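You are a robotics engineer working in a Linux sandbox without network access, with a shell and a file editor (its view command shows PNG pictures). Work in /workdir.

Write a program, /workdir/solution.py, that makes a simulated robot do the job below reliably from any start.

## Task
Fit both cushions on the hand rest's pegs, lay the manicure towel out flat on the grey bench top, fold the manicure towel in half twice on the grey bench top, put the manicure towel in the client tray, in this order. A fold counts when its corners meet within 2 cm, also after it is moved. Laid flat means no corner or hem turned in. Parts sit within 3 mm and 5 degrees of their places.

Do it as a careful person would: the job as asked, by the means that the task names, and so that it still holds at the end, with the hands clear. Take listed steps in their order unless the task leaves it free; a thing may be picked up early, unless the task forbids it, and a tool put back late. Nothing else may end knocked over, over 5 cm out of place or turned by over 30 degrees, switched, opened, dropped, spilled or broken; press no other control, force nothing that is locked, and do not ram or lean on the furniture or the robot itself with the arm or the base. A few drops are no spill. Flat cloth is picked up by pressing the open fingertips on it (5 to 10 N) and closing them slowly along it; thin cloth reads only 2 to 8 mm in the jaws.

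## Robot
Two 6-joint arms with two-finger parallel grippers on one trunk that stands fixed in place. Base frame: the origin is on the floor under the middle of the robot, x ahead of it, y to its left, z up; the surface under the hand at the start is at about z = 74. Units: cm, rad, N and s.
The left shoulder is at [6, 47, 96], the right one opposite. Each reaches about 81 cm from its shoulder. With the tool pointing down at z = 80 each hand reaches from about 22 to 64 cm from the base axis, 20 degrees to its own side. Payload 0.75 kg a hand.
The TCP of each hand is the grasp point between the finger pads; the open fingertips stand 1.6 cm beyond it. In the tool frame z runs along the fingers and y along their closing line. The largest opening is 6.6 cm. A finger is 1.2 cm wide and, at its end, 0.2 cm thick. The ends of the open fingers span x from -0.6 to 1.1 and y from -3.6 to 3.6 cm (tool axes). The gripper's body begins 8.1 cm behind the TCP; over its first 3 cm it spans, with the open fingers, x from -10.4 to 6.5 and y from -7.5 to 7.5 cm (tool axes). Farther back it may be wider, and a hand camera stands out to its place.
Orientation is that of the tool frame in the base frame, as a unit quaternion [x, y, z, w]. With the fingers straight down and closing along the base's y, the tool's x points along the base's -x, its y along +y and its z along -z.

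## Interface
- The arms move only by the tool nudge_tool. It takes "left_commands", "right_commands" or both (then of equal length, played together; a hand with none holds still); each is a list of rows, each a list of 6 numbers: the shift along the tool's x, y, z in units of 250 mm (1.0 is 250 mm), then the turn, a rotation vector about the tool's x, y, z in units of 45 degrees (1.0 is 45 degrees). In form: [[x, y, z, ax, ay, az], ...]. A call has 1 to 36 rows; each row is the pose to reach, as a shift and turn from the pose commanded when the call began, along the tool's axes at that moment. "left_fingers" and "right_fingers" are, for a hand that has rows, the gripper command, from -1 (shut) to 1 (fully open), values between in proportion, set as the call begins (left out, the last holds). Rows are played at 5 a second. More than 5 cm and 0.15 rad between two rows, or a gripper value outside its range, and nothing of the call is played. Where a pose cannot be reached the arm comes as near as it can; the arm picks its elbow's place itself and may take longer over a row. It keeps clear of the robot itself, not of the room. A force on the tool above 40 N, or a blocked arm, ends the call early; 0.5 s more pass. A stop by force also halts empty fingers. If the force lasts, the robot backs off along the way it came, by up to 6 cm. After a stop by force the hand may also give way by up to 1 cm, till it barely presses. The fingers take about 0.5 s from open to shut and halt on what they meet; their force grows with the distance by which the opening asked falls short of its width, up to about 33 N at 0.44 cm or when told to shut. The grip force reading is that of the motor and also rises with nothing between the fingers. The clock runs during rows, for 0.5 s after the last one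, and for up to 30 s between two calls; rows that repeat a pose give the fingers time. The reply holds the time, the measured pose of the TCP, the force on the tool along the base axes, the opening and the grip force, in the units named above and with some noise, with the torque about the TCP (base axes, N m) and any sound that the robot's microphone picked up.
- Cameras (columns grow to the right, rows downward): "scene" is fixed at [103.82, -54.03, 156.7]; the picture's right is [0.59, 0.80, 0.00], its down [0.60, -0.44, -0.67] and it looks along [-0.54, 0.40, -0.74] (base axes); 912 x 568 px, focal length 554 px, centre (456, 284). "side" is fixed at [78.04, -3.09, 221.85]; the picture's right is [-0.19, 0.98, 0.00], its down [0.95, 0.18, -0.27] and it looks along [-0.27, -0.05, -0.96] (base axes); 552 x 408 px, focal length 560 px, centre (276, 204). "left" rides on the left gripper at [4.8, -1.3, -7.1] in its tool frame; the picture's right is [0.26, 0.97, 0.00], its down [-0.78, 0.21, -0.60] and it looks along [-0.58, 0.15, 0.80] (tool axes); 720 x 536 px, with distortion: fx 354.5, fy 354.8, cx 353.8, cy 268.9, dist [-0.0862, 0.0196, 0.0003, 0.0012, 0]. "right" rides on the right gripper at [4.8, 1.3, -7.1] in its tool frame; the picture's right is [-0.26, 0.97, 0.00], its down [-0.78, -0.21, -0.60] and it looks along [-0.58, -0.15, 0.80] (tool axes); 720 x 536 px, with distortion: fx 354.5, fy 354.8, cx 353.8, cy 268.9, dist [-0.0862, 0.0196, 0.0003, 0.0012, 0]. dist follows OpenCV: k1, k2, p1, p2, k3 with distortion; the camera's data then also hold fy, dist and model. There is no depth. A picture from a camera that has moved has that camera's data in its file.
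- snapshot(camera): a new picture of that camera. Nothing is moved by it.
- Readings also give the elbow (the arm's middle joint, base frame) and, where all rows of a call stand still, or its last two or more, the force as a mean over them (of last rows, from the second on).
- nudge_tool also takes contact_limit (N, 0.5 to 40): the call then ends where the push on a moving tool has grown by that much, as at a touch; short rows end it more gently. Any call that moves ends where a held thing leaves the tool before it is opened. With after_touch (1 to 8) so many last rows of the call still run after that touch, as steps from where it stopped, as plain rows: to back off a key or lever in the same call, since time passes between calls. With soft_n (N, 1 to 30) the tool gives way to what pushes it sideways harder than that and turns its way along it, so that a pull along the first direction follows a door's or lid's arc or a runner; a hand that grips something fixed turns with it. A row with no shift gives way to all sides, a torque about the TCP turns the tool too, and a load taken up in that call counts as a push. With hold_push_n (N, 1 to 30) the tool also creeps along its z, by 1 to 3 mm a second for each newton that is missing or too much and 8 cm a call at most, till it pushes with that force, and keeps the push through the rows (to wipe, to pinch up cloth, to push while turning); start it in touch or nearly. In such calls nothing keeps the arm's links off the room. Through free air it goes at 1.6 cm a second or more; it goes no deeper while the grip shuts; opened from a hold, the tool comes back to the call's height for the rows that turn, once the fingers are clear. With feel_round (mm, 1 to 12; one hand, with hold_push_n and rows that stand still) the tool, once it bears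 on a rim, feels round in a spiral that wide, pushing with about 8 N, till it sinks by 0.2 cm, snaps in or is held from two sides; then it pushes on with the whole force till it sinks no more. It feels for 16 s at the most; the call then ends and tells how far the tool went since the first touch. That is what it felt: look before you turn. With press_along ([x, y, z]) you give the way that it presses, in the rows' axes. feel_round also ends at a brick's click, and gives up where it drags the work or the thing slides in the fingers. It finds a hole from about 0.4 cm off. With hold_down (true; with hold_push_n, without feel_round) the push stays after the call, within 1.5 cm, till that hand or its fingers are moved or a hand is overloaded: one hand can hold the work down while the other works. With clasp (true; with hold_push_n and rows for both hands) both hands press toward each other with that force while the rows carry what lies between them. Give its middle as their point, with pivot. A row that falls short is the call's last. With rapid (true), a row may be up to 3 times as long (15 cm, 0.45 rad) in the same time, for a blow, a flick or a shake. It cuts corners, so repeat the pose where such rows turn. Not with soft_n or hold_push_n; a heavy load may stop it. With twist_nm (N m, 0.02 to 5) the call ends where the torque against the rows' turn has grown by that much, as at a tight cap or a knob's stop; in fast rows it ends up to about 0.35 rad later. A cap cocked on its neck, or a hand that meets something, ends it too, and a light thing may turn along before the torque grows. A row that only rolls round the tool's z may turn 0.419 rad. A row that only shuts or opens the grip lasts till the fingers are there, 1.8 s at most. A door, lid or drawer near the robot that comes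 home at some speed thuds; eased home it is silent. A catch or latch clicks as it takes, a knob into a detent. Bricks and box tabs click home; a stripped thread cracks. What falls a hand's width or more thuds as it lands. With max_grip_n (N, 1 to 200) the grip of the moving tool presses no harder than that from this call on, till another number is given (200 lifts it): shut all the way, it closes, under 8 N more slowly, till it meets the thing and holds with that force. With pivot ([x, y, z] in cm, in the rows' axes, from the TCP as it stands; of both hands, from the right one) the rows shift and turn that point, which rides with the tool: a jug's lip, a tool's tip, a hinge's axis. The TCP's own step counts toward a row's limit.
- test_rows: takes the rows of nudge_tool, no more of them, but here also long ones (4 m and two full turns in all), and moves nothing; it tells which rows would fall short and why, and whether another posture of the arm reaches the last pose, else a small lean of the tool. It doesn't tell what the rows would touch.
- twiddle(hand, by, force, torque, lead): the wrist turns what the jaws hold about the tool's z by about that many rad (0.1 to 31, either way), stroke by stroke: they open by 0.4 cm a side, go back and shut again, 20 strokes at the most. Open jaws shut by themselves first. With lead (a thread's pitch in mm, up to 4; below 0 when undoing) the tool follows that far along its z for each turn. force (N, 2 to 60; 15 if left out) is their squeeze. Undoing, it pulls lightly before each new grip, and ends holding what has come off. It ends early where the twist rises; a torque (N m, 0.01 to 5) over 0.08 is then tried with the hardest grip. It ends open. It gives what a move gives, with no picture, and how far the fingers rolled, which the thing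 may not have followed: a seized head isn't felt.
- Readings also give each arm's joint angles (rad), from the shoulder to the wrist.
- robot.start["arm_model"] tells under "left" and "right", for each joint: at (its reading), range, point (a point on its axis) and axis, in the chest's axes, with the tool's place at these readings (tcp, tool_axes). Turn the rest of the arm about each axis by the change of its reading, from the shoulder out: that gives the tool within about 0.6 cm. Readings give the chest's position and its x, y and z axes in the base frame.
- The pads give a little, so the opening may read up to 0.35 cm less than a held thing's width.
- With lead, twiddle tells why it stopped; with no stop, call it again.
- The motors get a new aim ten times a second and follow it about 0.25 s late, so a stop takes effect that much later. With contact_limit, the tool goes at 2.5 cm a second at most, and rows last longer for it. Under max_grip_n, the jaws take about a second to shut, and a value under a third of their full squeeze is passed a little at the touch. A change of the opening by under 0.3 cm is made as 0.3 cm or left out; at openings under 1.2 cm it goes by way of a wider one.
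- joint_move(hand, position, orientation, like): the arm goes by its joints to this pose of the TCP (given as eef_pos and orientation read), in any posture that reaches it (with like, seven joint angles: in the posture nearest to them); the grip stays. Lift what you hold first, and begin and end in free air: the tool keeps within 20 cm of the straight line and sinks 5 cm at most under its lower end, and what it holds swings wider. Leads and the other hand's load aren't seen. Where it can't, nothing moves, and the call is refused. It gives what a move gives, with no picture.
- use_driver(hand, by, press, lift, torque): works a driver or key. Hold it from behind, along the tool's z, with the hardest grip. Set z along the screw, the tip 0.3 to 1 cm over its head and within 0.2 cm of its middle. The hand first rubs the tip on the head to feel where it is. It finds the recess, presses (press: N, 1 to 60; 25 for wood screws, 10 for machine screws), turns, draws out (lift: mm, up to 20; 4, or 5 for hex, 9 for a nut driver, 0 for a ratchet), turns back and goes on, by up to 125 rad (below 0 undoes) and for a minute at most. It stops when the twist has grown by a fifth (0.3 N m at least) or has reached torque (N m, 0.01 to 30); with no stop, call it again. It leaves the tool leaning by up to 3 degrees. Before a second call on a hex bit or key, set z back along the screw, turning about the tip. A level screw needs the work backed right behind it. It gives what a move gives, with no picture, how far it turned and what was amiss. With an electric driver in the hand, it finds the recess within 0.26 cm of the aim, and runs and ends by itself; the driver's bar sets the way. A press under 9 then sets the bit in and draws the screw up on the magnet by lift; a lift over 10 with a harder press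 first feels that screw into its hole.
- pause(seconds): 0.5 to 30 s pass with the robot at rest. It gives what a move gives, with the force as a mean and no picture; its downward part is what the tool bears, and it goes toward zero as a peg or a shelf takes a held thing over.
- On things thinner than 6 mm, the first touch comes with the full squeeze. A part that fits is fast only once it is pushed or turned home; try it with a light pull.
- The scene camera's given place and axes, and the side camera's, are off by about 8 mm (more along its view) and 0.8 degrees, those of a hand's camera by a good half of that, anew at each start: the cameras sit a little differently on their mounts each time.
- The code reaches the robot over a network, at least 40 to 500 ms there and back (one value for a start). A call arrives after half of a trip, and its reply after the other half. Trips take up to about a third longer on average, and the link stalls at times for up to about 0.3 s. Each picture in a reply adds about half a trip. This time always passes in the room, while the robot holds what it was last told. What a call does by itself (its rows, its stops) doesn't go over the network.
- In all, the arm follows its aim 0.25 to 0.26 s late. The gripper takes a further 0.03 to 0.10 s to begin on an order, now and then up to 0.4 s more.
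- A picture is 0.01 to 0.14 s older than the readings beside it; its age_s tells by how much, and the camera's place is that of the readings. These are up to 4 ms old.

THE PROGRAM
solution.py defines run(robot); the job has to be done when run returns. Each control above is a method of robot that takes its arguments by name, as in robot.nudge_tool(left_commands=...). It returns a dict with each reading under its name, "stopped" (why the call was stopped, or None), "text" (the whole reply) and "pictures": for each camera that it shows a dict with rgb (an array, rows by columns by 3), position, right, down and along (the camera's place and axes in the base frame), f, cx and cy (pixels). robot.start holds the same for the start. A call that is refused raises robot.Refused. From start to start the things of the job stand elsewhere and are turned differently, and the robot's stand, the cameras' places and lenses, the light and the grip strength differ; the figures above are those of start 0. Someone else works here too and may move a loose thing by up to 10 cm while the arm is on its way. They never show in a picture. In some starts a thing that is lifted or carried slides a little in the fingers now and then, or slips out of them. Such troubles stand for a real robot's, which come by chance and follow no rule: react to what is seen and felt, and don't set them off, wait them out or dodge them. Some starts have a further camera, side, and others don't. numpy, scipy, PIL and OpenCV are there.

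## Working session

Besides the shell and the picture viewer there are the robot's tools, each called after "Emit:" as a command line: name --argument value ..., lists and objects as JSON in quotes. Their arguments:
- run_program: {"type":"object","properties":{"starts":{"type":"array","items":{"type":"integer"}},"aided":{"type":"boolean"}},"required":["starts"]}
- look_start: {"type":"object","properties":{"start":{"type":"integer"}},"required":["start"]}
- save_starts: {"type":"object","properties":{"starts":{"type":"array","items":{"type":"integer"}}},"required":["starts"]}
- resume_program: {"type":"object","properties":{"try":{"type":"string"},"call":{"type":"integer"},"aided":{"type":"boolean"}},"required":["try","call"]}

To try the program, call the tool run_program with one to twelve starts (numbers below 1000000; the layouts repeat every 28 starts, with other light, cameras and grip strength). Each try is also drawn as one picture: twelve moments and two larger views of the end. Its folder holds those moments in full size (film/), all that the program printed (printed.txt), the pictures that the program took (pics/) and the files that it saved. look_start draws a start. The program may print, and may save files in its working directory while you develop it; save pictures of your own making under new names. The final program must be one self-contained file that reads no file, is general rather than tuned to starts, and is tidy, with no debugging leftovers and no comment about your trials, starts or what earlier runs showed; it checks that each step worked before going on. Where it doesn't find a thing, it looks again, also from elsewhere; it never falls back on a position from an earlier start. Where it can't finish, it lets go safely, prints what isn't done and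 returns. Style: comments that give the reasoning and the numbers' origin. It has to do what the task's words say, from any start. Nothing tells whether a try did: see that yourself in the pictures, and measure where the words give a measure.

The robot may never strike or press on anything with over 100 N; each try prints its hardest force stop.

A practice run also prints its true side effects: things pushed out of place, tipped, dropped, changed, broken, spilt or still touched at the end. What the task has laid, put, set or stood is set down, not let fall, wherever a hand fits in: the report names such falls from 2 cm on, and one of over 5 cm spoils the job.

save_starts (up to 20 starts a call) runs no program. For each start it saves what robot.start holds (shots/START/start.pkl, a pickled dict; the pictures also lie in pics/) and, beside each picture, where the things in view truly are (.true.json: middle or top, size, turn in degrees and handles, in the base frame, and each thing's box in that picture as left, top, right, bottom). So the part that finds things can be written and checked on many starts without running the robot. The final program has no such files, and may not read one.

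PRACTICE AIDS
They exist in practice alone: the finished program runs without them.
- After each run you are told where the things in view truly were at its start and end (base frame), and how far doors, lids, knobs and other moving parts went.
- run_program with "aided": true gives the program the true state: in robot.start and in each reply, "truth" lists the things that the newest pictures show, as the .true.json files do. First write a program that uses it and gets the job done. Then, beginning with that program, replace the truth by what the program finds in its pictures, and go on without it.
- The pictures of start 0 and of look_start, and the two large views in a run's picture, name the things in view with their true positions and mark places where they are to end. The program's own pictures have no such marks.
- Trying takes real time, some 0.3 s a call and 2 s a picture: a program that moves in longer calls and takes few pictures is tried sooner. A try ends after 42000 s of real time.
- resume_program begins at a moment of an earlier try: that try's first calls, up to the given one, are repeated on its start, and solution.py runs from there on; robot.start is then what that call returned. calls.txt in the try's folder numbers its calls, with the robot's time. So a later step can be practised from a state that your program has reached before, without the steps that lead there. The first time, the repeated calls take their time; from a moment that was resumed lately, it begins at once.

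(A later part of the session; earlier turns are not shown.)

```bash
cd /workdir; cat src/60_survey.py src/70_cushions.py
```

```text
# ---------------------------------------------------------------- finding things

SEARCH_AREA = (np.array([18.0, -75.0]), np.array([75.0, 62.0]))    # what the hands can reach


def blobs(view, kind, height):
    """Patches of a material in the search area: contour, its place on the bench and area."""
    found = []
    for contour in view.contours(kind):
        points = view.on_plane(contour, height)
        if ((points > SEARCH_AREA[0] - 5) & (points < SEARCH_AREA[1] + 5)).all():
            found.append((contour, points, cv2.contourArea(points.astype(np.float32))))
    return found


def oblong(points):
    """Place (x, y, yaw of the long side) and size of the smallest rectangle round points."""
    middle, size, degrees = cv2.minAreaRect(np.asarray(points, np.float32))
    yaw = np.radians(degrees) + (np.pi / 2 if size[1] > size[0] else 0)
    return np.array([*middle, wrap(yaw, np.pi)]), np.array(sorted(size, reverse=True))


def views_from_anywhere(rig):
    """The fixed cameras' views, then hand cameras' views from place after place."""
    for camera in rig.fixed_cameras:
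        yield rig.look(camera)
    for x, y in ((42, 25), (42, -25), (50, 8), (50, -8), (50, 40), (50, -45)):
        hand = "left" if y > 0 else "right"
        rig.park([other(hand)])
        rig.rise([hand], 14)
        heading = angle_of(np.array([x, y]) - rig.arms[hand].shoulder[:2]) / 2
        rig.travel({hand: rig.gaze(hand, at_height((x, y), 0), heading, -0.1, 36)},
                   grips={hand: MAX_OPENING})
        yield rig.look(hand)


def find_rest(views):
    """A rough place of the hand rest from the first view that shows most of it."""
    for view in views:
        for _, points, area in sorted(blobs(view, "brass", PLATE_TOP - 0.5), key=lambda b: -b[2]):
            place, size = oblong(points)
            if area > 55 and 14 < size[0] < 25 and size[1] < 13:
                return place
    raise Failed("the hand rest is not to be seen")


def rest_edges(rig, view):
    """Edge points of the brass near the rest's place, but for those next to a cushion."""
    middle = rig.values["rest"][:2]
    contours = [contour for contour, points, area in blobs(view, "brass", PLATE_TOP - 0.5)
                if norm(points.mean(0) - middle) < 13 and area > 1]
    return view.edge_points("brass", contours, hiding="cushion")


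def sight_rest(rig, view):
    """Add what a view shows of the rest's outline to the calibration."""
    points = rest_edges(rig, view)
    if len(points) > 30:
        rig.sightings.append(rig.sighting(view, "rest", REST_SHAPE, points))
    return len(points) > 30


def rest_offset(rig, view):
    """How many cm the rest's outline in a view lies from where it is expected; None if hidden."""
    points = rest_edges(rig, view)
    if len(points) < 30:
        return None
    misfit = rig.sighting(view, "rest", REST_SHAPE, points)[1](rig.values, 2)
    distance = norm(view.pose.p - at_height(rig.values["rest"], PLATE_TOP))
    return np.percentile(np.abs(misfit), 65) * distance / 355


def track_rest(rig, views):
    """Fit the rest's place anew, for it stands loose; whether the views agree with it."""
    edges = [(view, rest_edges(rig, view)) for view in views]
    terms = [rig.sighting(view, "rest", REST_SHAPE, points) for view, points in edges if len(points) > 30]
    before = rig.values["rest"]  # DEBUG
    robust_fit(terms, rig.values, {"rest": (rig.values["rest"], PLACE_PRIOR)}, SCALES)
    offsets = [offset for offset in (rest_offset(rig, view) for view in views) if offset is not None]
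    log("track", rig.values["rest"] - before, offsets)  # DEBUG
    return bool(offsets) and max(offsets) < 0.4


def sight_fingertips(rig, hand, views):
    """Add the open fingertips' outline, which tells how the camera sits on the hand.

    The fingers are dark in every view, shadows only in some.
    """
    view, mount = views[0], rig.arms[hand].mount
    brightest = np.max([v.brightness for v in views], axis=0)
    local = mount.inverse().apply(grid([TIP[0]], [-MAX_OPENING / 2, MAX_OPENING / 2], [TIP[2]]))
    tips = local[:, :2] / local[:, 2:] * view.focal + view.centre
    contours = cv2.findContours((brightest < 90).astype(np.uint8), cv2.RETR_EXTERNAL,
                                cv2.CHAIN_APPROX_NONE)[0]
    points = np.concatenate([snap_to_edge(c[:, 0].astype(float), -brightest)[0]
                             for c in contours if len(c) > 300])
    points = view.ideal(points[norm(points[:, None] - tips).min(1) < 90][::3])
    rig.sightings.append(([hand], lambda values, scale: outline_misfit(
        FINGERTIP_SHAPE, (mount @ small_pose(values[hand])).inverse(), points, 5)))


def seat_frame(rig):
    """The rest's middle on the plate, and the heading along it away from the left arm."""
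    x, y, yaw = rig.values["rest"]
    away = angle_of(np.array([x, y]) - rig.arms["left"].shoulder[:2])
    return at_height((x, y), PLATE_TOP), away + wrap(yaw - away, np.pi)


def study_rest(rig, hand, stations):
    """Look at the rest from (heading, lean in degrees, distance), as near to that as is easy."""
    arm, views = rig.arms[hand], []
    for heading, lean, distance in stations:
        middle = at_height(rig.values["rest"][:2], PLATE_TOP)
        poses = (rig.gaze(hand, middle, heading, np.radians(lean + more), distance + 0.4 * more)
                 for more in range(0, 40, 5))
        pose = next((p for p in poses if arm.ease(p) > 0.4 and p.apply(TIP)[2] > BENCH_Z + 11
                     and p.p[0] > 24), None)
        if pose is None:
            continue
        rig.travel({hand: pose})
        views.append(rig.look(hand))
        if sight_rest(rig, views[-1]) and len(views) == 1:
            rig.refit((25, 9))
    if len(views) < 3:
        raise Failed(f"the {hand} hand cannot get a view of the hand rest")
    return views


def calibrate(rig):
    """Find the rest, and fit the errors of both arms and all cameras to its known outline."""
    rig.add_thing("rest", find_rest(chain(rig.first_views, views_from_anywhere(rig))))
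    rig.park(["right"])
    along = seat_frame(rig)[1]
    # Views from all round tell the wrist's errors from the camera's; the last ones are in the
    # posture that fits the cushions, where the errors matter most.
    stations = [(90, 0, 28), (135, 0, 28), (170, 0, 25), (90, 20, 30), (60, -18, 27),
                (0, 0, 25), (-30, 5, 25), (0, 20, 24)]
    views = study_rest(rig, "left", [(along + np.radians(a), b, c) for a, b, c in stations])
    sight_fingertips(rig, "left", views + [v for v in rig.first_views if v.camera == "left"])
    rig.refit()
    for back in (8.0, 1.0):
        middle, along = seat_frame(rig)
        pose = tip_pose(middle + np.r_[-back * direction(along), 5.5], tool_axes(along, 0.35))
        if rig.arms["left"].ease(pose) > 0:
            rig.travel({"left": pose})
            sight_rest(rig, rig.look("left"))
    rig.park(["left"])
    across = angle_of(rig.values["rest"][:2] - rig.arms["right"].shoulder[:2])
    stations = [(0, 10, 38), (25, 0, 32), (0, -5, 30), (-22, 5, 34), (15, 25, 48)]
    views = study_rest(rig, "right", [(across + np.radians(a), b, c) for a, b, c in stations])
    sight_fingertips(rig, "right", views + [v for v in rig.first_views if v.camera == "right"])
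    rig.park(["right"])
    for camera in rig.fixed_cameras:
        sight_rest(rig, rig.look(camera))
    rig.refit()


# ---------------------------------------------------------------- the cushions

GRIP_HEIGHT = 1.3       # fingertips over a cushion's underside: on its straight sides
HELD_WIDTH = (3.6, 5.4)     # what the jaws read on a cushion; it gives by about 0.9
CUSHION_HALF = (CUSHION[0] / 2, CUSHION[1] / 2)
CARRY_HEIGHT = PLATE_TOP + PEG_HEIGHT + GRIP_HEIGHT + 2.0
SEATS = (1, -1)         # the far one first, so that the hand need not reach over a cushion

HELD_BIAS = 0.13        # a squeezed cushion's outline puts it this much too near the camera
# The holes catch the pegs from about 1.5 mm off: aim at the middle, then on rings that far apart.
PECKS = [np.zeros(2)] * 2 + [radius * direction(2 * np.pi * (k * 3 % count) / count)
                             for radius, count in ((0.15, 7), (0.3, 10)) for k in range(count)]

# How far a pose may differ from the guess: shift, turn, and the share of the width.
STANDING = np.array([5.0, 5.0, 0.3, 0.01, 0.01, 0.5, 0.01])
HELD = np.array([0.6, 0.2, 0.3, 0.01, 0.06, 0.03, 0.2])     # it can slide and swing in the jaws
SEATED = np.array([0.5, 0.5, 1.0, 0.05, 0.1, 0.05, 0.01])


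def rest_obstacle(rig, height=PLATE_TOP + CUSHION[2]):
    return rig.values["rest"], REST_HALF, height


def seat_pose(rig, seat):
    """Where a cushion's underside belongs; seat +1 is the one farther from the left arm."""
    middle, along = seat_frame(rig)
    return Pose(middle + np.r_[seat * SEAT_OFFSET * direction(along), 0], about_z(along))


def spot_cushions(rig, view, seated):
    """Rough places of the loose cushions in a view, best seen first."""
    places = []
    for contour, points, area in sorted(blobs(view, "cushion", CUSHION[2] / 2), key=lambda b: -b[2]):
        raised = view.on_plane(contour, PLATE_TOP + CUSHION[2] / 2).mean(0)
        if area > 18 and all(norm(raised - seat_pose(rig, s).p[:2]) > 3 for s in seated):
            places.append(oblong(points)[0])
    return places


def nearest_green(view, cushion):
    """The green patch that is nearest to where a cushion would show, in a list if there is one."""
    target = tuple(view.pixels(cushion.apply([0, 0, CUSHION[2] / 2]))[0])
    contours = [c for c in view.contours("cushion") if len(c) > 100]
    return sorted(contours, key=lambda c: cv2.pointPolygonTest(c.astype(np.float32), target, True))[-1:]


def fit_cushion_outline(view, guess, spread, others=()):
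    """A cushion's pose from its outline near a guess, and the misfit in pixels.

    Edge points that may belong to other cushions, given by their poses, are left out.
    """
    points = view.edge_points("cushion", nearest_green(view, guess))
    for pose in others:
        points = points[outline_misfit(CUSHION_SHAPE, view.pose.inverse() @ pose, points, 9) > 6]
    if len(points) < 40:
        return guess, np.inf
    in_camera = view.pose.inverse() @ guess

    def misfit(values, scale):
        change = values["change"]
        shape = [CUSHION_SHAPE[0] * [1, 1 + change[6], 1]]
        return outline_misfit(shape, in_camera @ small_pose(change[:6]), points, scale)
    values = {"change": np.zeros(7)}
    robust_fit([(["change"], misfit)], values, {"change": (0, spread)}, (25, 6, 2))
    return guess @ small_pose(values["change"][:6]), np.percentile(np.abs(misfit(values, 2)), 65)


def measure_standing(view, guess):
    """The pose of the cushion that stands near a guess, whose turn may be far off."""
    guesses = [guess] + [flat_pose(oblong(view.on_plane(c, CUSHION[2] / 2))[0])
                         for c in nearest_green(view, guess)]
    for turn in (0, np.pi / 3, -np.pi / 3):
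        for start in guesses:
            pose, misfit = fit_cushion_outline(view, start @ flat_pose([0, 0, turn], 0), STANDING)
            if misfit < 2.5 and abs(pose.p[2] - BENCH_Z) < 0.8:
                return flat_pose([*pose.p[:2], angle_of(pose.R[:, 0])], pose.p[2])
    raise Failed("no upright cushion is where it was seen")


def measure_held(rig, view, held, seated):
    """The held cushion's pose in the tool frame."""
    if rig.arms["left"].opening < HELD_WIDTH[0]:
        raise Failed("the cushion has slipped out of the fingers")
    tool = rig.pose("left")
    pose, misfit = fit_cushion_outline(view, tool @ held, HELD, [seat_pose(rig, s) for s in seated])
    if misfit > 8:
        raise Failed("the cushion is not to be seen in the fingers")
    return tool.inverse() @ pose


def plan_cushion_grip(rig, cushion, seat, obstacles):
    """The grip that suits both a cushion's place and its seat: score, tool pose, held pose."""
    arm, options = rig.arms["left"], []
    for turn in (0, np.pi):
        turned = cushion @ flat_pose([0, 0, turn], 0)
        for lean in np.radians([20, 10, 30, 0, 40]):
            held = tip_pose(GRIP_HEIGHT * UP, tool_axes(0, lean)).inverse()
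            grip, seated = turned @ held.inverse(), seat_pose(rig, seat) @ held.inverse()
            ease = min(arm.ease(pose.shifted(lift * UP))
                       for pose, lift in ((grip, 0), (grip, 11), (seated, 0), (seated, 5)))
            room = clearance(grip, MAX_OPENING, obstacles)
            options.append((min(ease, 0.6) + min(room, 1.5) / 2 - 0.3 * abs(lean - 0.33)
                            - 9 * (ease < 0), grip, held))
    return max(options, key=lambda option: option[0])


def grip_cushion(rig, grip):
    """From over a cushion, come down round it and shut the jaws."""
    rig.settle("left", grip.shifted(3.0 * UP), 0.15)
    rig.move("left", grip, speed=1.0)
    rig.settle("left", grip, 0.15)
    rig.grip("left", 0)
    if not HELD_WIDTH[0] < rig.arms["left"].opening < HELD_WIDTH[1]:
        raise Failed(f"the jaws closed to {rig.arms['left'].opening} cm, not on the cushion")


def pick_cushion(rig, seat, seated):
    """Find a loose cushion and grip it; its pose in the tool frame."""
    places = next(filter(None, (spot_cushions(rig, v, seated) for v in views_from_anywhere(rig))), None)
    if places is None:
        raise Failed("no loose cushion is to be seen")
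    rest = rest_obstacle(rig, PLATE_TOP + (CUSHION[2] if seated else PEG_HEIGHT))
    choices = [(flat_pose(place), [rest] + [(p, CUSHION_HALF, CUSHION[2]) for p in places if p is not place])
               for place in places]
    cushion, obstacles = max(choices, key=lambda c: plan_cushion_grip(rig, c[0], seat, c[1])[0])
    rig.rise(["left"], 12)
    heading = angle_of(cushion.p - rig.arms["left"].shoulder)
    rig.travel({"left": rig.gaze("left", cushion.p + 2 * UP, heading, 0, 26)},
               grips={"left": MAX_OPENING})
    # Each look is closer than the last, and shows whether somebody has moved it meanwhile.
    for lift in (9.0, 3.4, None):
        before, cushion = cushion, measure_standing(rig.look("left"), cushion)
        score, grip, held = plan_cushion_grip(rig, cushion, seat, obstacles)
        if score < -5:
            raise Failed("the cushion is out of reach")
        if lift is not None:
            rig.travel({"left": grip.shifted(lift * UP)})
    if norm(cushion.p - before.p) > 1.5:
        raise Failed("the cushion has been moved")
    grip_cushion(rig, grip)
    return held


def peck(rig, home):
    """Lower the held cushion onto the pegs with a few newtons; whether it went over them.

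    Nothing slides while it bears, so the loose rest is not dragged.
    """
    rig.settle("left", home.shifted((PEG_HEIGHT + 1.0) * UP), 0.25)
    rig.settle("left", home.shifted((PEG_HEIGHT + 0.4) * UP), 0.08)
    over = rig.pose("left").p - home.p  # DEBUG
    rig.move("left", home.shifted(-0.2 * UP), speed=0.35, pressing=True)
    down = rig.pose("left").p - home.p  # DEBUG
    if PEG_HEIGHT - 0.45 < rig.pose("left").p[2] - home.p[2] < PEG_HEIGHT - 0.05:
        # The pegs' chamfers have caught the holes' rims: a wiggle breaks the friction there.
        rig.play({"left": [Pose(home.p - 0.4 * UP, about_z(turn) @ home.R)
                           for turn in np.repeat([0.04, -0.04, 0.04, -0.04, 0], 2)]}, pressing=True)
    log("  over", over, "down", down, "then", rig.pose("left").p - home.p, rig.robot.n, rig.arms["left"].force)  # DEBUG
    return rig.pose("left").p[2] - home.p[2] < PEG_HEIGHT - 0.45


def push_on_pegs(rig, seat, held, seated):
    """Carry the held cushion over its pegs, find them and press it home."""
    rig.rise(["left"], GRIP_HEIGHT + 1.2, speed=1.0)
    held = measure_held(rig, rig.look("left"), held, [])
    rig.rise(["left"], CARRY_HEIGHT + (CUSHION[2] - PEG_HEIGHT if seated else 0))
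    over = seat_pose(rig, seat) @ held.inverse()
    rig.travel({"left": over.shifted((rig.pose("left").p[2] - over.p[2]) * UP)})
    for count, offset in enumerate(PECKS):
        target = seat_pose(rig, seat) @ flat_pose([*(offset - [HELD_BIAS, 0]), 0], 0)
        rig.move("left", (target @ held.inverse()).shifted((PEG_HEIGHT + 1.0) * UP), speed=1.5)
        if count % 3 == 0:
            view = rig.look("left")
            held = measure_held(rig, view, held, seated)
            offsets = [rest_offset(rig, v) or 0 for v in (view, rig.look("scene"))]
            log("rest offsets", offsets)  # DEBUG
            if max(offsets) > 0.9:
                raise Failed("the hand rest has been moved")
        home = target @ held.inverse()
        if not peck(rig, home):
            continue
        # The arm gives by 1 cm for 5 to 15 N, by its posture.
        rig.play({"left": [home.shifted(-depth * UP) for depth in (0.6, 0.9, 1.2, 1.2, 1.2, 0.7, 0.2)]},
                 pressing=True)
        held = measure_held(rig, rig.look("left"), held, seated)
        gap = (rig.pose("left") @ held).p[2] - target.p[2]
        log("in grip", (rig.pose("left") @ held).p - target.p, "pecks", count + 1)  # DEBUG
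        if gap < -0.8:
            raise Failed("the hand rest is not under the cushion")
        if gap < 0.5:
            return
    raise Failed("the cushion does not go onto its pegs")


def fit_cushion(rig, seat, seated):
    """Fit one cushion, or else set it down again where it was taken from."""
    held = pick_cushion(rig, seat, seated)
    taken_at = rig.pose("left")
    try:
        push_on_pegs(rig, seat, held, seated)
    except Failed:
        if rig.arms["left"].opening > HELD_WIDTH[0]:
            rig.rise(["left"], CARRY_HEIGHT + CUSHION[2], speed=1.5)
            rig.travel({"left": taken_at.shifted((rig.pose("left").p[2] - taken_at.p[2]) * UP)})
            rig.move("left", taken_at, speed=1.0)
        raise
    finally:
        rig.grip("left", MAX_OPENING)
        rig.rise(["left"], 14, speed=1.5)


def view_rest(rig):
    """The left hand's views of the rest, along it and from the side."""
    middle, along = seat_frame(rig)
    rig.rise(["left"], 14)
    views = []
    for heading in (along, along + np.pi / 2):
        poses = (rig.gaze("left", middle, heading, np.radians(lean), 26) for lean in (10, 20, 0, 30))
        pose = max(poses, key=lambda p: min(rig.arms["left"].ease(p), 0.5) - 9 * (p.p[0] < 22))
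        rig.travel({"left": pose}, grips={"left": MAX_OPENING})
        views.append(rig.look("left"))
    return views


def seated_cushions(rig):
    """The seats that bear a cushion within the task's 3 mm and 5 degrees."""
    views = view_rest(rig)
    if not track_rest(rig, views):
        rig.park(["left"])
        rig.values["rest"] = find_rest(views_from_anywhere(rig))
        views = view_rest(rig)
        if not track_rest(rig, views):
            raise Failed("the hand rest's outline is not to be made out")
    seated = []
    for seat in SEATS:
        pose, misfit = fit_cushion_outline(views[-1], seat_pose(rig, seat), SEATED,
                                           [seat_pose(rig, -seat)])
        off = seat_pose(rig, seat).inverse() @ pose
        log("seat", seat, off.p, np.degrees(rotvec(off.R)), misfit)  # DEBUG
        # On its pegs it cannot be aside, so only height and tilt are judged closely.
        if misfit < 4 and norm(off.p[:2]) < 1.0 and off.p[2] < 0.3 and norm(rotvec(off.R)) < 0.087:
            seated.append(seat)
    return seated


def fit_cushions(rig):
    seated = []
    for _ in range(7):
        try:
            fit_cushion(rig, next(s for s in SEATS if s not in seated), seated)
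        except Failed as trouble:
            print("Trying again:", trouble)
        seated = seated_cushions(rig)
        if len(seated) == len(SEATS):
            return
    raise Failed(f"only {len(seated)} of the two cushions could be fitted")
```

```bash
cd /workdir; cat src/75_room.py src/80_towel.py; echo ------; cat dev/h.py dev/x.py dev/t2.py dev/t5.py
```

```text
# ---------------------------------------------------------------- the tray and the free space

def rectangle(half, count):
    """Points along the four sides of a rectangle, short of its corners, and their outward normals."""
    normals = np.array([[1.0, 0], [0, 1], [-1, 0], [0, -1]])[:, None]
    along = np.linspace(-0.8, 0.8, count)[:, None] * normals[..., ::-1]
    return (normals + along) * half, normals + 0 * along


def placed(place, points):
    """Points of a thing's own plan, put where it stands."""
    return points @ about_z(place[2])[:2, :2].T + place[:2]


def unplaced(place, points):
    return (points - place[:2]) @ about_z(place[2])[:2, :2]


def light_at(view, points, height):
    """The log brightness at places over the bench; nan where they are hidden or out of view."""
    heights = np.full(points.shape[:-1] + (1,), BENCH_Z + height)
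    pixels, seen = view.pixels(np.concatenate([points, heights], -1))
    light = sample(view.brightness, pixels)
    return np.where(seen & (light > DARK), np.log(light + 1), np.nan)


def spot_tray(view):
    """The place where a rectangle of the tray's size is brighter inside on all sides, or None."""
    low, high = SEARCH_AREA[0] - 20, SEARCH_AREA[1] + 20
    xs, ys = np.arange(low[0], high[0], 0.5), np.arange(low[1], high[1], 0.5)
    light = light_at(view, grid(xs, ys).reshape(len(xs), len(ys), 2), TRAY_RIM / 2)
    middles = grid(*[np.arange(a, b) for a, b in zip(*SEARCH_AREA)])
    rim, outward = rectangle(TRAY_HALF, 7)
    best = (0.3, None)  # the tray's inside is some 40 % brighter than the bench
    for yaw in np.radians(np.arange(0, 180, 6)):
        cells = [2 * (middles[:, None, None] + placed([0, 0, yaw], rim + by * outward) - low) + 0.5
                 for by in (-2.2, 1.5)]
        inside, outside = (light[tuple(np.moveaxis(c.astype(int), -1, 0))] for c in cells)
        sides = np.nan_to_num(np.clip(inside - outside, -0.4, 0.4)).mean(-1)
        scores = sides.mean(-1) + sides.min(-1)
        if scores.max() > best[0]:
            best = (scores.max(), np.r_[middles[scores.argmax()], yaw])
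    return best[1]


def measure_tray(view, place):
    """The tray's place by its rim, seen from over it; None if the rim is not near `place`."""
    rim, outward = (a.reshape(-1, 2) for a in rectangle(TRAY_HALF, 25))
    values = {"tray": np.array(place)}
    for reach in (3.0, 1.2, 0.8):
        steps = np.arange(-reach, reach, 0.1)
        points = placed(values["tray"], rim[:, None] + steps[:, None] * outward[:, None])
        light = light_at(view, points, TRAY_RIM)
        fall = np.nan_to_num(light[:, :-4] - light[:, 4:])
        edge = points[np.arange(len(rim)), fall.argmax(1) + 2][fall.max(1) > 0.15]
        if len(edge) < 35:
            return None

        def misfit(values, scale):
            return box_distance(unplaced(values["tray"], edge), TRAY_HALF)
        robust_fit([(["tray"], misfit)], values, {"tray": (place, PLACE_PRIOR)}, (reach / 2, 0.2))
    log("tray", values["tray"], len(edge), np.percentile(np.abs(misfit(values, 1)), [50, 75]))  # DEBUG
    return values["tray"] if np.median(np.abs(misfit(values, 1))) < 0.4 else None


def find_tray(rig):
    """Spot the tray, then measure it with the right hand's camera."""
    for view in views_from_anywhere(rig):
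        place = spot_tray(view)
        if place is None:
            continue
        middle = at_height(place, 0)
        rig.rise(["right"], 14)
        poses = (rig.gaze("right", middle + np.r_[ahead * direction(heading), 0], heading, lean, 40)
                 for ahead, lean in ((8, -0.25), (8, -0.1), (4, 0.05), (0, 0.2))
                 for heading in [bearing(rig, "right", middle)])
        pose = max(poses, key=lambda pose: min(rig.arms["right"].ease(pose), 0.5) - (pose.p[0] < 22))
        rig.travel({"right": pose}, grips={"right": MAX_OPENING})
        close = rig.look("right")
        for guess in (spot_tray(close), place):
            measured = None if guess is None else measure_tray(close, guess)
            if measured is not None:
                return measured
    raise Failed("the tray is not to be seen")


def find_bench_edge(rig):
    """x of the bench's near edge: where the floor, or the robot, gives way to plain grey."""
    xs, ys = np.arange(8, 50, 0.25), np.arange(-30, 31, 2)
    for view in views_from_anywhere(rig):
        pixels, seen = view.pixels(grid(xs, ys, [BENCH_Z]))
        red, blue, light = (sample(a, pixels) for a in (view.red, view.blue, view.brightness))
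        grey = seen & (np.abs(red) < 0.06) & (np.abs(blue) < 0.09) & (light > DARK)
        grey &= light > 0.65 * np.median(light[grey]) if grey.any() else False
        grey, seen = (a.reshape(len(xs), len(ys)) for a in (grey, seen))
        step = np.where(grey, 1, -1.0 * seen).mean(1)
        rise = np.correlate(step, np.repeat([-1, 1], 12) / 24, "valid")
        if rise.max() > 0.35:
            return xs[rise.argmax() + 12]
    raise Failed("the bench's edge is not to be seen")


def slide_tray(rig, tray, by):
    """Take the tray by the middle of its left wall and slide it to the right."""
    rim, outward = (a[:, 1] for a in rectangle(TRAY_HALF, 3))
    wall = np.argmax(placed([0, 0, tray[2]], outward)[:, 1])
    across = angle_of(placed([0, 0, tray[2]], outward[wall]))
    point = at_height(placed(tray, rim[wall] - 0.3 * outward[wall]), TRAY_FLOOR + 0.7)
    pose = level_pose(rig, "right", point, across - np.pi / 2, 0.0)
    rig.travel({"right": pose.shifted(5 * UP)}, grips={"right": 4.5})
    rig.settle("right", pose.shifted(2 * UP), 0.25)
    rig.move("right", pose, speed=1.0)
    rig.grip("right", 0, max_grip_n=15)
    rig.move("right", pose.shifted([0, -by, 0]), speed=0.8)
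    rig.grip("right", 4.5)
    rig.rise(["right"], 14)


# ---------------------------------------------------------------- handling cloth

PRESS = 8.0         # N on the open fingertips; the task gives 5 to 10
CLOTH_IN_JAWS = 0.08    # shut on nothing the jaws read about 0, on one layer 0.16


def reach_pose(rig, hand, point, heading=None, lean=0.0):
    """Fingertips at a point, as near to the wanted turn as the arm holds with ease.

    Where the arm needs more reach, the tool leans away from its shoulder.
    """
    arm, outward = rig.arms[hand], bearing(rig, hand, point)
    wanted = tool_axes(outward if heading is None else heading, lean)
    poses = [tip_pose(point, about_z(outward) @ about_y(-tilt) @ about_z(-outward) @ wanted)
             for tilt in np.radians(np.arange(0, 90, 3))]
    return next((pose for pose in poses if arm.ease(pose) > 0.6), max(poses, key=arm.ease))


def level_pose(rig, hand, point, heading, lean=0.1, opening=4.0, obstacles=(), period=np.pi):
    """Fingertips at a point with the closing line level, turned as near as may be to a heading."""
    arm, outward = rig.arms[hand], bearing(rig, hand, point)
    best = (-np.inf, None)
    for turn in np.radians(np.arange(-110, 111, 5)):
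        off = abs(wrap(outward + turn - heading, period))
        for tilt in np.radians(np.arange(-20, 56, 5)):
            score = -1.2 * off - abs(tilt - lean) - 0.1 * abs(turn)
            if score < best[0]:
                continue
            pose = tip_pose(point, tool_axes(outward + turn, tilt))
            ease = min(arm.ease(pose), arm.ease(pose.shifted(4 * UP)))
            score -= 2 * max(0.7 - ease, 0) + 9 * (ease < 0)
            if score > best[0]:
                score -= 1.5 * max(1.0 - clearance(pose, opening, obstacles), 0)
                best = max(best, (score, pose), key=lambda option: option[0])
    if arm.ease(best[1]) < 0:
        raise Failed("the towel is out of reach")
    return best[1]


def pinch(rig, hand, pose, opening):
    """Press the open fingertips on the cloth where a pose puts them, and shut them slowly."""
    rig.settle(hand, pose.shifted(1.5 * UP), 0.25)
    rig.move(hand, pose.shifted(0.1 * UP), speed=0.6)
    press = {"hold_push_n": PRESS, "press_along": (pose.R.T @ -UP).tolist()}
    rig.hold([hand], 6, **press)
    log("  pressed", rig.tips(hand) - pose.apply(TIP), rig.arms[hand].force)  # DEBUG
    rig.hold([hand], 8, {hand: 0}, max_grip_n=33, **press)
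    log("  shut", rig.tips(hand) - pose.apply(TIP), rig.arms[hand].force, rig.arms[hand].opening)  # DEBUG
    # The push leaves the command under the bench, so this lift mostly takes that back.
    rig.move(hand, rig.pose(hand).shifted(3 * UP), speed=1.0)
    log("  up", rig.tips(hand) - pose.apply(TIP), rig.arms[hand].opening)  # DEBUG


def towel_edge(view, height=0.2):
    """True edge points of the towel in a view, as places on the bench."""
    outlines = [view.outline("towel", contour) for contour, _, area in blobs(view, "towel", height)
                if area > 2]
    return view.on_plane(np.concatenate([np.zeros((0, 2))] + [p[true] for p, true in outlines]), height)


def find_tip(points, near, outward, within):
    """The outline's farthest point in a direction near a place, and the way that it points."""
    points = points[norm(points - near) < within]
    if len(points) < 20:
        raise Failed("the towel's tip is not where it should be")
    tip = points[np.argmax(points @ direction(outward))]
    flanks = points[np.abs(norm(points - tip) - 3.5) < 1.0] - tip
    if len(flanks) < 2:
        return tip, outward
    turns = wrap(np.arctan2(-flanks[:, 1], -flanks[:, 0]) - outward)
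    return tip, outward + (turns.min() + turns.max()) / 2


------
# dev harness
import pickle,time,base64,traceback
np.set_printoptions(precision=2,suppress=True,linewidth=200)
class Counter:
    def __init__(s,robot,n=0,start=None):
        s.r=robot; s.n=n; s.start=start or robot.start; s.Refused=robot.Refused; s.last=robot.start; s.truth={}; s.log=[]
    def __getattr__(s,k):
        f=getattr(s.r,k)
        def g(**a):
            s.n+=1; r=f(**a); s.last=r
            if r.get('stopped') and not a.get('feel_round'): print(f'   [{s.n}] STOP',r['stopped'])
            for key in r:
                if 'out of reach' in key: print(f'   [{s.n}]',key)
            for l in r['text'].splitlines():
                if 'sound' in l or 'heard' in l: print(f'   [{s.n}]',l)
            for t in r.get('truth',[]) or []: s.truth[t['name'] if 'name' in t else str(t)[:20]]=t
            return r
        return g
_look=Rig.look
LOOKS=[]
def _look2(self,camera):
    v=_look(self,camera)
    LOOKS.append(dict(n=self.robot.n,camera=camera,pose=tuple(v.pose),given=tuple(v.given),grey=v.grey,truth=self.robot.last.get('truth'),hands={h:tuple(self.pose(h)) for h in HANDS},opening={h:self.arms[h].opening for h in HANDS}))
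    pickle.dump(LOOKS,open('looks.pkl','wb'))
    return v
Rig.look=_look2
def checkpoint(rig,name,**extra):
    n=rig.robot.n
    st=dict(n=n,values=rig.values,greys=rig.greys,fixed=rig.fixed_cameras,extra=extra,
      more={k:v for k,v in rig.__dict__.items() if k not in ('robot','arms','fixed_cameras','priors','sightings','greys','values','first_views')},
      arms={h:{k:(('P',)+tuple(v) if isinstance(v,Pose) else v) for k,v in a.__dict__.items()} for h,a in rig.arms.items()})
    pickle.dump(st,open(f'cp_{name}.pkl','wb')); name.isdigit() or log(f'== checkpoint {name} call {n}')
def restore(robot,blob):
    st=pickle.loads(base64.b64decode(blob)); rig=Rig.__new__(Rig)
    rig.robot=Counter(robot,st['n']); rig.values=st['values']; rig.greys=st['greys']; rig.fixed_cameras=st['fixed']; rig.priors={}; rig.sightings=[]; rig.arms={}
    rig.__dict__.update(st['more'])
    for h,d in st['arms'].items():
        a=Arm.__new__(Arm); a.__dict__.update({k:(Pose(*v[1:]) if isinstance(v,tuple) and len(v) and isinstance(v[0],str) else v) for k,v in d.items()}); rig.arms[h]=a
    return rig,st['extra']
def show_cal(rig):
    for k,v in rig.values.items(): log(k,np.degrees(v) if 'joints' in k else (np.r_[v[:3],np.degrees(v[3:])] if len(v)==6 else np.r_[v[:2],np.degrees(v[2])]))
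    log('res',np.array([np.median(abs(f(rig.values,1))) for _,f in rig.sightings]))
_LOG=open('log.txt','w')
def log(*a): print(*a,file=_LOG,flush=True)
def things(rig,name): return [t for t in (rig.robot.last.get('truth') or []) if t['name']==name]

def guarded(f):
    def g(robot):
        try: f(robot)
        except Exception as e: log(traceback.format_exc()); print('EXC',repr(e))
    return g
def tw(rig,tag='',cam='scene'):
    v=rig.look(cam); t=things(rig,'manicure towel')
    if t: log(tag,'n',rig.robot.n,'corners',t[0]['own_corners'],'open',t[0]['lies_open'],'top',t[0]['top_z'],'jaws',[rig.arms[h].opening for h in HANDS],'tips',rig.tips('left'),rig.tips('right'))
    checkpoint(rig,str(rig.robot.n))
    return np.array(t[0]['own_corners']) if t else None
import copy
def probe(rig,paths):
    arms=copy.deepcopy(rig.arms)
    call={h+'_commands':rig.rows(h,p) for h,p in paths.items()}
    rig.arms=arms
    r=rig.robot.r.test_rows(**call); return r['text'] if isinstance(r,dict) else r
def grab_tip(rig,hand,near,outward,depth=1.4,op=3.5,hd=None):
    rig.rise([hand],10)
    h=bearing(rig,hand,near)
    rig.travel({hand:rig.gaze(hand,at_height(near,0),h,0.1,24)},grips={hand:6.6})
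    tip,out=find_tip(towel_edge(rig.look(hand)),near,outward,8)
    log('tip',tip,np.degrees(out))
    pose=level_pose(rig,hand,at_height(tip-depth*direction(out),0),out if hd is None else hd,0.1,op,[rest_obstacle(rig)])
    log('pose',np.degrees(angle_of(pose.R[:,1]))-90,np.degrees(np.arccos(-pose.R[2,2])))
    rig.travel({hand:pose.shifted(4*UP)},grips={hand:op})
    pinch(rig,hand,pose,op); rig.look(hand)
    return tip
def run_two(rig,goals,speed=2):
    rig.follow({h:[g[h] for g in goals] for h in HANDS},speed=speed)
def shake(rig,hands,by,n=3):
    P={h:rig.pose(h) for h in hands}
    rig.play({h:[P[h].shifted(np.array(by)*k) for k in [1,1,-1,-1]*n+[0,0,0]] for h in hands},rapid=True)
def both(rig,x,yc,h,d,hd=None,lean=.2): return {k:reach_pose(rig,k,at_height((x,yc+side(k)*d/2),h),hd,lean) for k in HANDS}
def overview(rig,hand,near,yc):
    rig.park([other(hand)]); rig.rise([hand],14)
    hd=side(hand)*np.radians(-15)
    pose=reach_pose(rig,hand,at_height((near+0,yc+side(hand)*10),42),hd,0.1)
    rig.travel({hand:pose},grips={hand:6.6}); return rig.look(hand)
def pinch_at(rig,hand,xy,hd,op=4,lean=.1):
    pose=level_pose(rig,hand,at_height(xy,0),hd,lean,op,[rest_obstacle(rig)])
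    log('pose',hand,np.degrees(angle_of(pose.R[:,1]))-90,np.degrees(np.arccos(-pose.R[2,2])))
    rig.travel({hand:pose.shifted(4*UP)},grips={hand:op}); pinch(rig,hand,pose,op); return pose
def see_tip(rig,hand,near,outward):
    rig.rise([hand],10); h=bearing(rig,hand,near)
    rig.travel({hand:rig.gaze(hand,at_height(near,0),h,0.15,24)},grips={hand:6.6})
    tip,out=find_tip(towel_edge(rig.look(hand)),near,outward,8); log('tip',tip,np.degrees(out)); return tip,out
OFF=np.array([.7,.25])
def unpinch(rig,hands,op=4.5,press=5):
    for h in hands:
        p=rig.pose(h); low=p.shifted((BENCH_Z+0.3-rig.tips(h)[2])*UP)
        rig.move(h,low,speed=.6)
        pr={"hold_push_n":press,"press_along":(p.R.T@-UP).tolist()}
        rig.hold([h],5,**pr)
        rig.hold([h],6,{h:op},**pr)
        log(' unpinch',h,rig.tips(h),rig.arms[h].opening,rig.arms[h].force)
        rig.move(h,rig.pose(h).shifted(4*UP),speed=1.0)
def pinch_tip(rig,hand,near,outward,tries=((2.4,3.2),(3.0,4.0),(3.8,5.0)),hd=None):
    for depth,op in tries:
        near,outward=see_tip(rig,hand,near,outward)
        pose=pinch_at(rig,hand,near-depth*direction(outward),outward if hd is None else hd,op)
        if rig.arms[hand].opening>CLOTH_IN_JAWS: return pose
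    raise Failed('missed')
def fold_x(rig,near,far,L,n,yc,op=4.0,tag=''):
    P={}
    for h,pt,hd,ln in (('right',far,0,.1),('left',near,0,.45)):
        P[h]=pinch_at(rig,h,pt,hd,op,ln)
    tw(rig,tag+'pinched')
    T={h:rig.tips(h)[:2] for h in HANDS}; d=norm(far-near); c=(far+near)/2; psi0=angle_of(far-near)
    H={h:angle_of(P[h].R[:,1])-np.pi/2-psi0 for h in HANDS}
    def B(c,hh,psi):
        return {h:reach_pose(rig,h,at_height(np.array(c)-side(h)*d/2*direction(psi),hh),H[h]+psi,.45 if h=='left' else 0) for h in HANDS}
    run_two(rig,[B(c,5,psi0),B(c,L+4,psi0)],1.5); rig.hold(HANDS,3); tw(rig,tag+'hang')
    e=np.array([n+L+10,yc])
    run_two(rig,[B(c+(e-c)*s,L+4,psi0+(-np.pi/2-psi0)*s) for s in np.linspace(0,1,7)[1:]],2); rig.hold(HANDS,5); tw(rig,tag+'turned')
    Q=lambda x,hh: B((x,yc),hh,-np.pi/2)
    run_two(rig,[Q(n+L+10,L+1.5),Q(n+L-4,L-3),Q(n+1,1.5)],2.5); run_two(rig,[Q(n,.6)],1); tw(rig,tag+'laid')
    rig.hold(HANDS,4,{h:3 for h in HANDS}); rig.rise(HANDS,10,speed=1.5); rig.park(); c=tw(rig,tag+'folded'); rig.look('side')
    return c
def grab_tip(rig,hand,near,outward):
    rig.rise([hand],10)
    h=bearing(rig,hand,near)
    rig.travel({hand:rig.gaze(hand,at_height(near,0),h,0.1,26)},grips={hand:6.6})
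    tip,out=find_tip(towel_edge(rig.look(hand)),near,outward,15)
    log('tip',tip,np.degrees(out))
    hd=h+wrap(out-h,np.pi)
    pose=reach_pose(rig,hand,at_height(tip-2.2*direction(out),0),hd,0.15)
    rig.travel({hand:pose.shifted(5*UP)},grips={hand:4.5}); rig.look(hand)
    pinch(rig,hand,pose,4.5); rig.look(hand)
    return tip
def trail(rig,hand,a,b):
    rig.rise([hand],14)
    rig.travel({hand:reach_pose(rig,hand,at_height(a,48))}); rig.hold([hand],5); tw(rig,'hang')
    rig.move(hand,*[reach_pose(rig,hand,at_height(a+(b-a)*s,48-46*s)) for s in np.linspace(0,1,8)[1:]],speed=2.5)
    return tw(rig,'trailed')
@guarded
def run(robot):
    rig,_=restore(robot,BLOB); x0=29
    c=tw(rig,'start'); mid=np.array(things(rig,'manicure towel')[0]['centre'][:2])
    pose=reach_pose(rig,'left',at_height(mid,0.5))
    rig.travel({'left':pose.shifted(10*UP)})
    rig.move('left',pose,speed=1.0); log('in heap',rig.tips('left'),rig.arms['left'].force)
    rig.grip('left',0,max_grip_n=33); log('jaws',rig.arms['left'].opening)
    a,b=np.array([x0+11,-12.]),np.array([x0+11,36.])
    for k in range(3):
        trail(rig,'left',a,b)
        pts=towel_edge(rig.look('scene')); tip=pts[np.argmin(pts[:,1])]; d=norm(tip-rig.tips('left')[:2]); log('d',d,tip)
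        if d>39: break
        rig.grip('left',4); rig.rise(['left'],10)
        grab_tip(rig,'left',tip,-np.pi/2)
    grab_tip(rig,'right',tip,-np.pi/2); tw(rig,'both')
    checkpoint(rig,'diag')
    d=norm((rig.tips('left')-rig.tips('right'))[:2]); log('span',d); yc=-3
    def both(x,h,d): return {hd:reach_pose(rig,hd,at_height((x,yc+side(hd)*d/2),h),lean=0.2) for hd in HANDS}
    rig.rise(HANDS,26,speed=2); rig.travel(both(x0+26,26,d),speed=2); rig.hold(HANDS,5); tw(rig,'M hang')
    st=[both(x0+26-22*s,22-20*s,d) for s in np.linspace(0,1,5)]
    rig.follow({h:[p[h] for p in st] for h in HANDS},speed=2); tw(rig,'M laid'); rig.look('side')
    checkpoint(rig,'M')
@guarded
def run(robot):
    rig,_=restore(robot,BLOB); x0=29.7; yc=-5.5
    rig.grip('right',3); rig.rise(['right'],14)
    tray=find_tray(rig); slide_tray(rig,tray,3.5); c=tw(rig,'right free')
    pinch_tip(rig,'right',c[1,:2]+OFF,0); tw(rig,'adjacent')
    d=norm(rig.tips('left')-rig.tips('right')); log('span',d); d=34.2
    B=lambda x,hh: {h:reach_pose(rig,h,at_height((x,yc+side(h)*d/2),hh),-side(h)*np.pi/4,.1) for h in HANDS}
    rig.rise(HANDS,15,speed=2); run_two(rig,[B(45,36)]); tw(rig,'sheet'); shake(rig,HANDS,[3,0,0],2); tw(rig,'shaken')
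    n=x0+4
    run_two(rig,[B(n+30,30)]); rig.hold(HANDS,3); run_two(rig,[B(n+29,27),B(n+20,23),B(n+1,1.5)],3.2); run_two(rig,[B(n,.5)],1); tw(rig,'laid')
    unpinch(rig,HANDS); rig.rise(HANDS,10,speed=1.5); rig.park(); tw(rig,'free'); rig.look('side')
```

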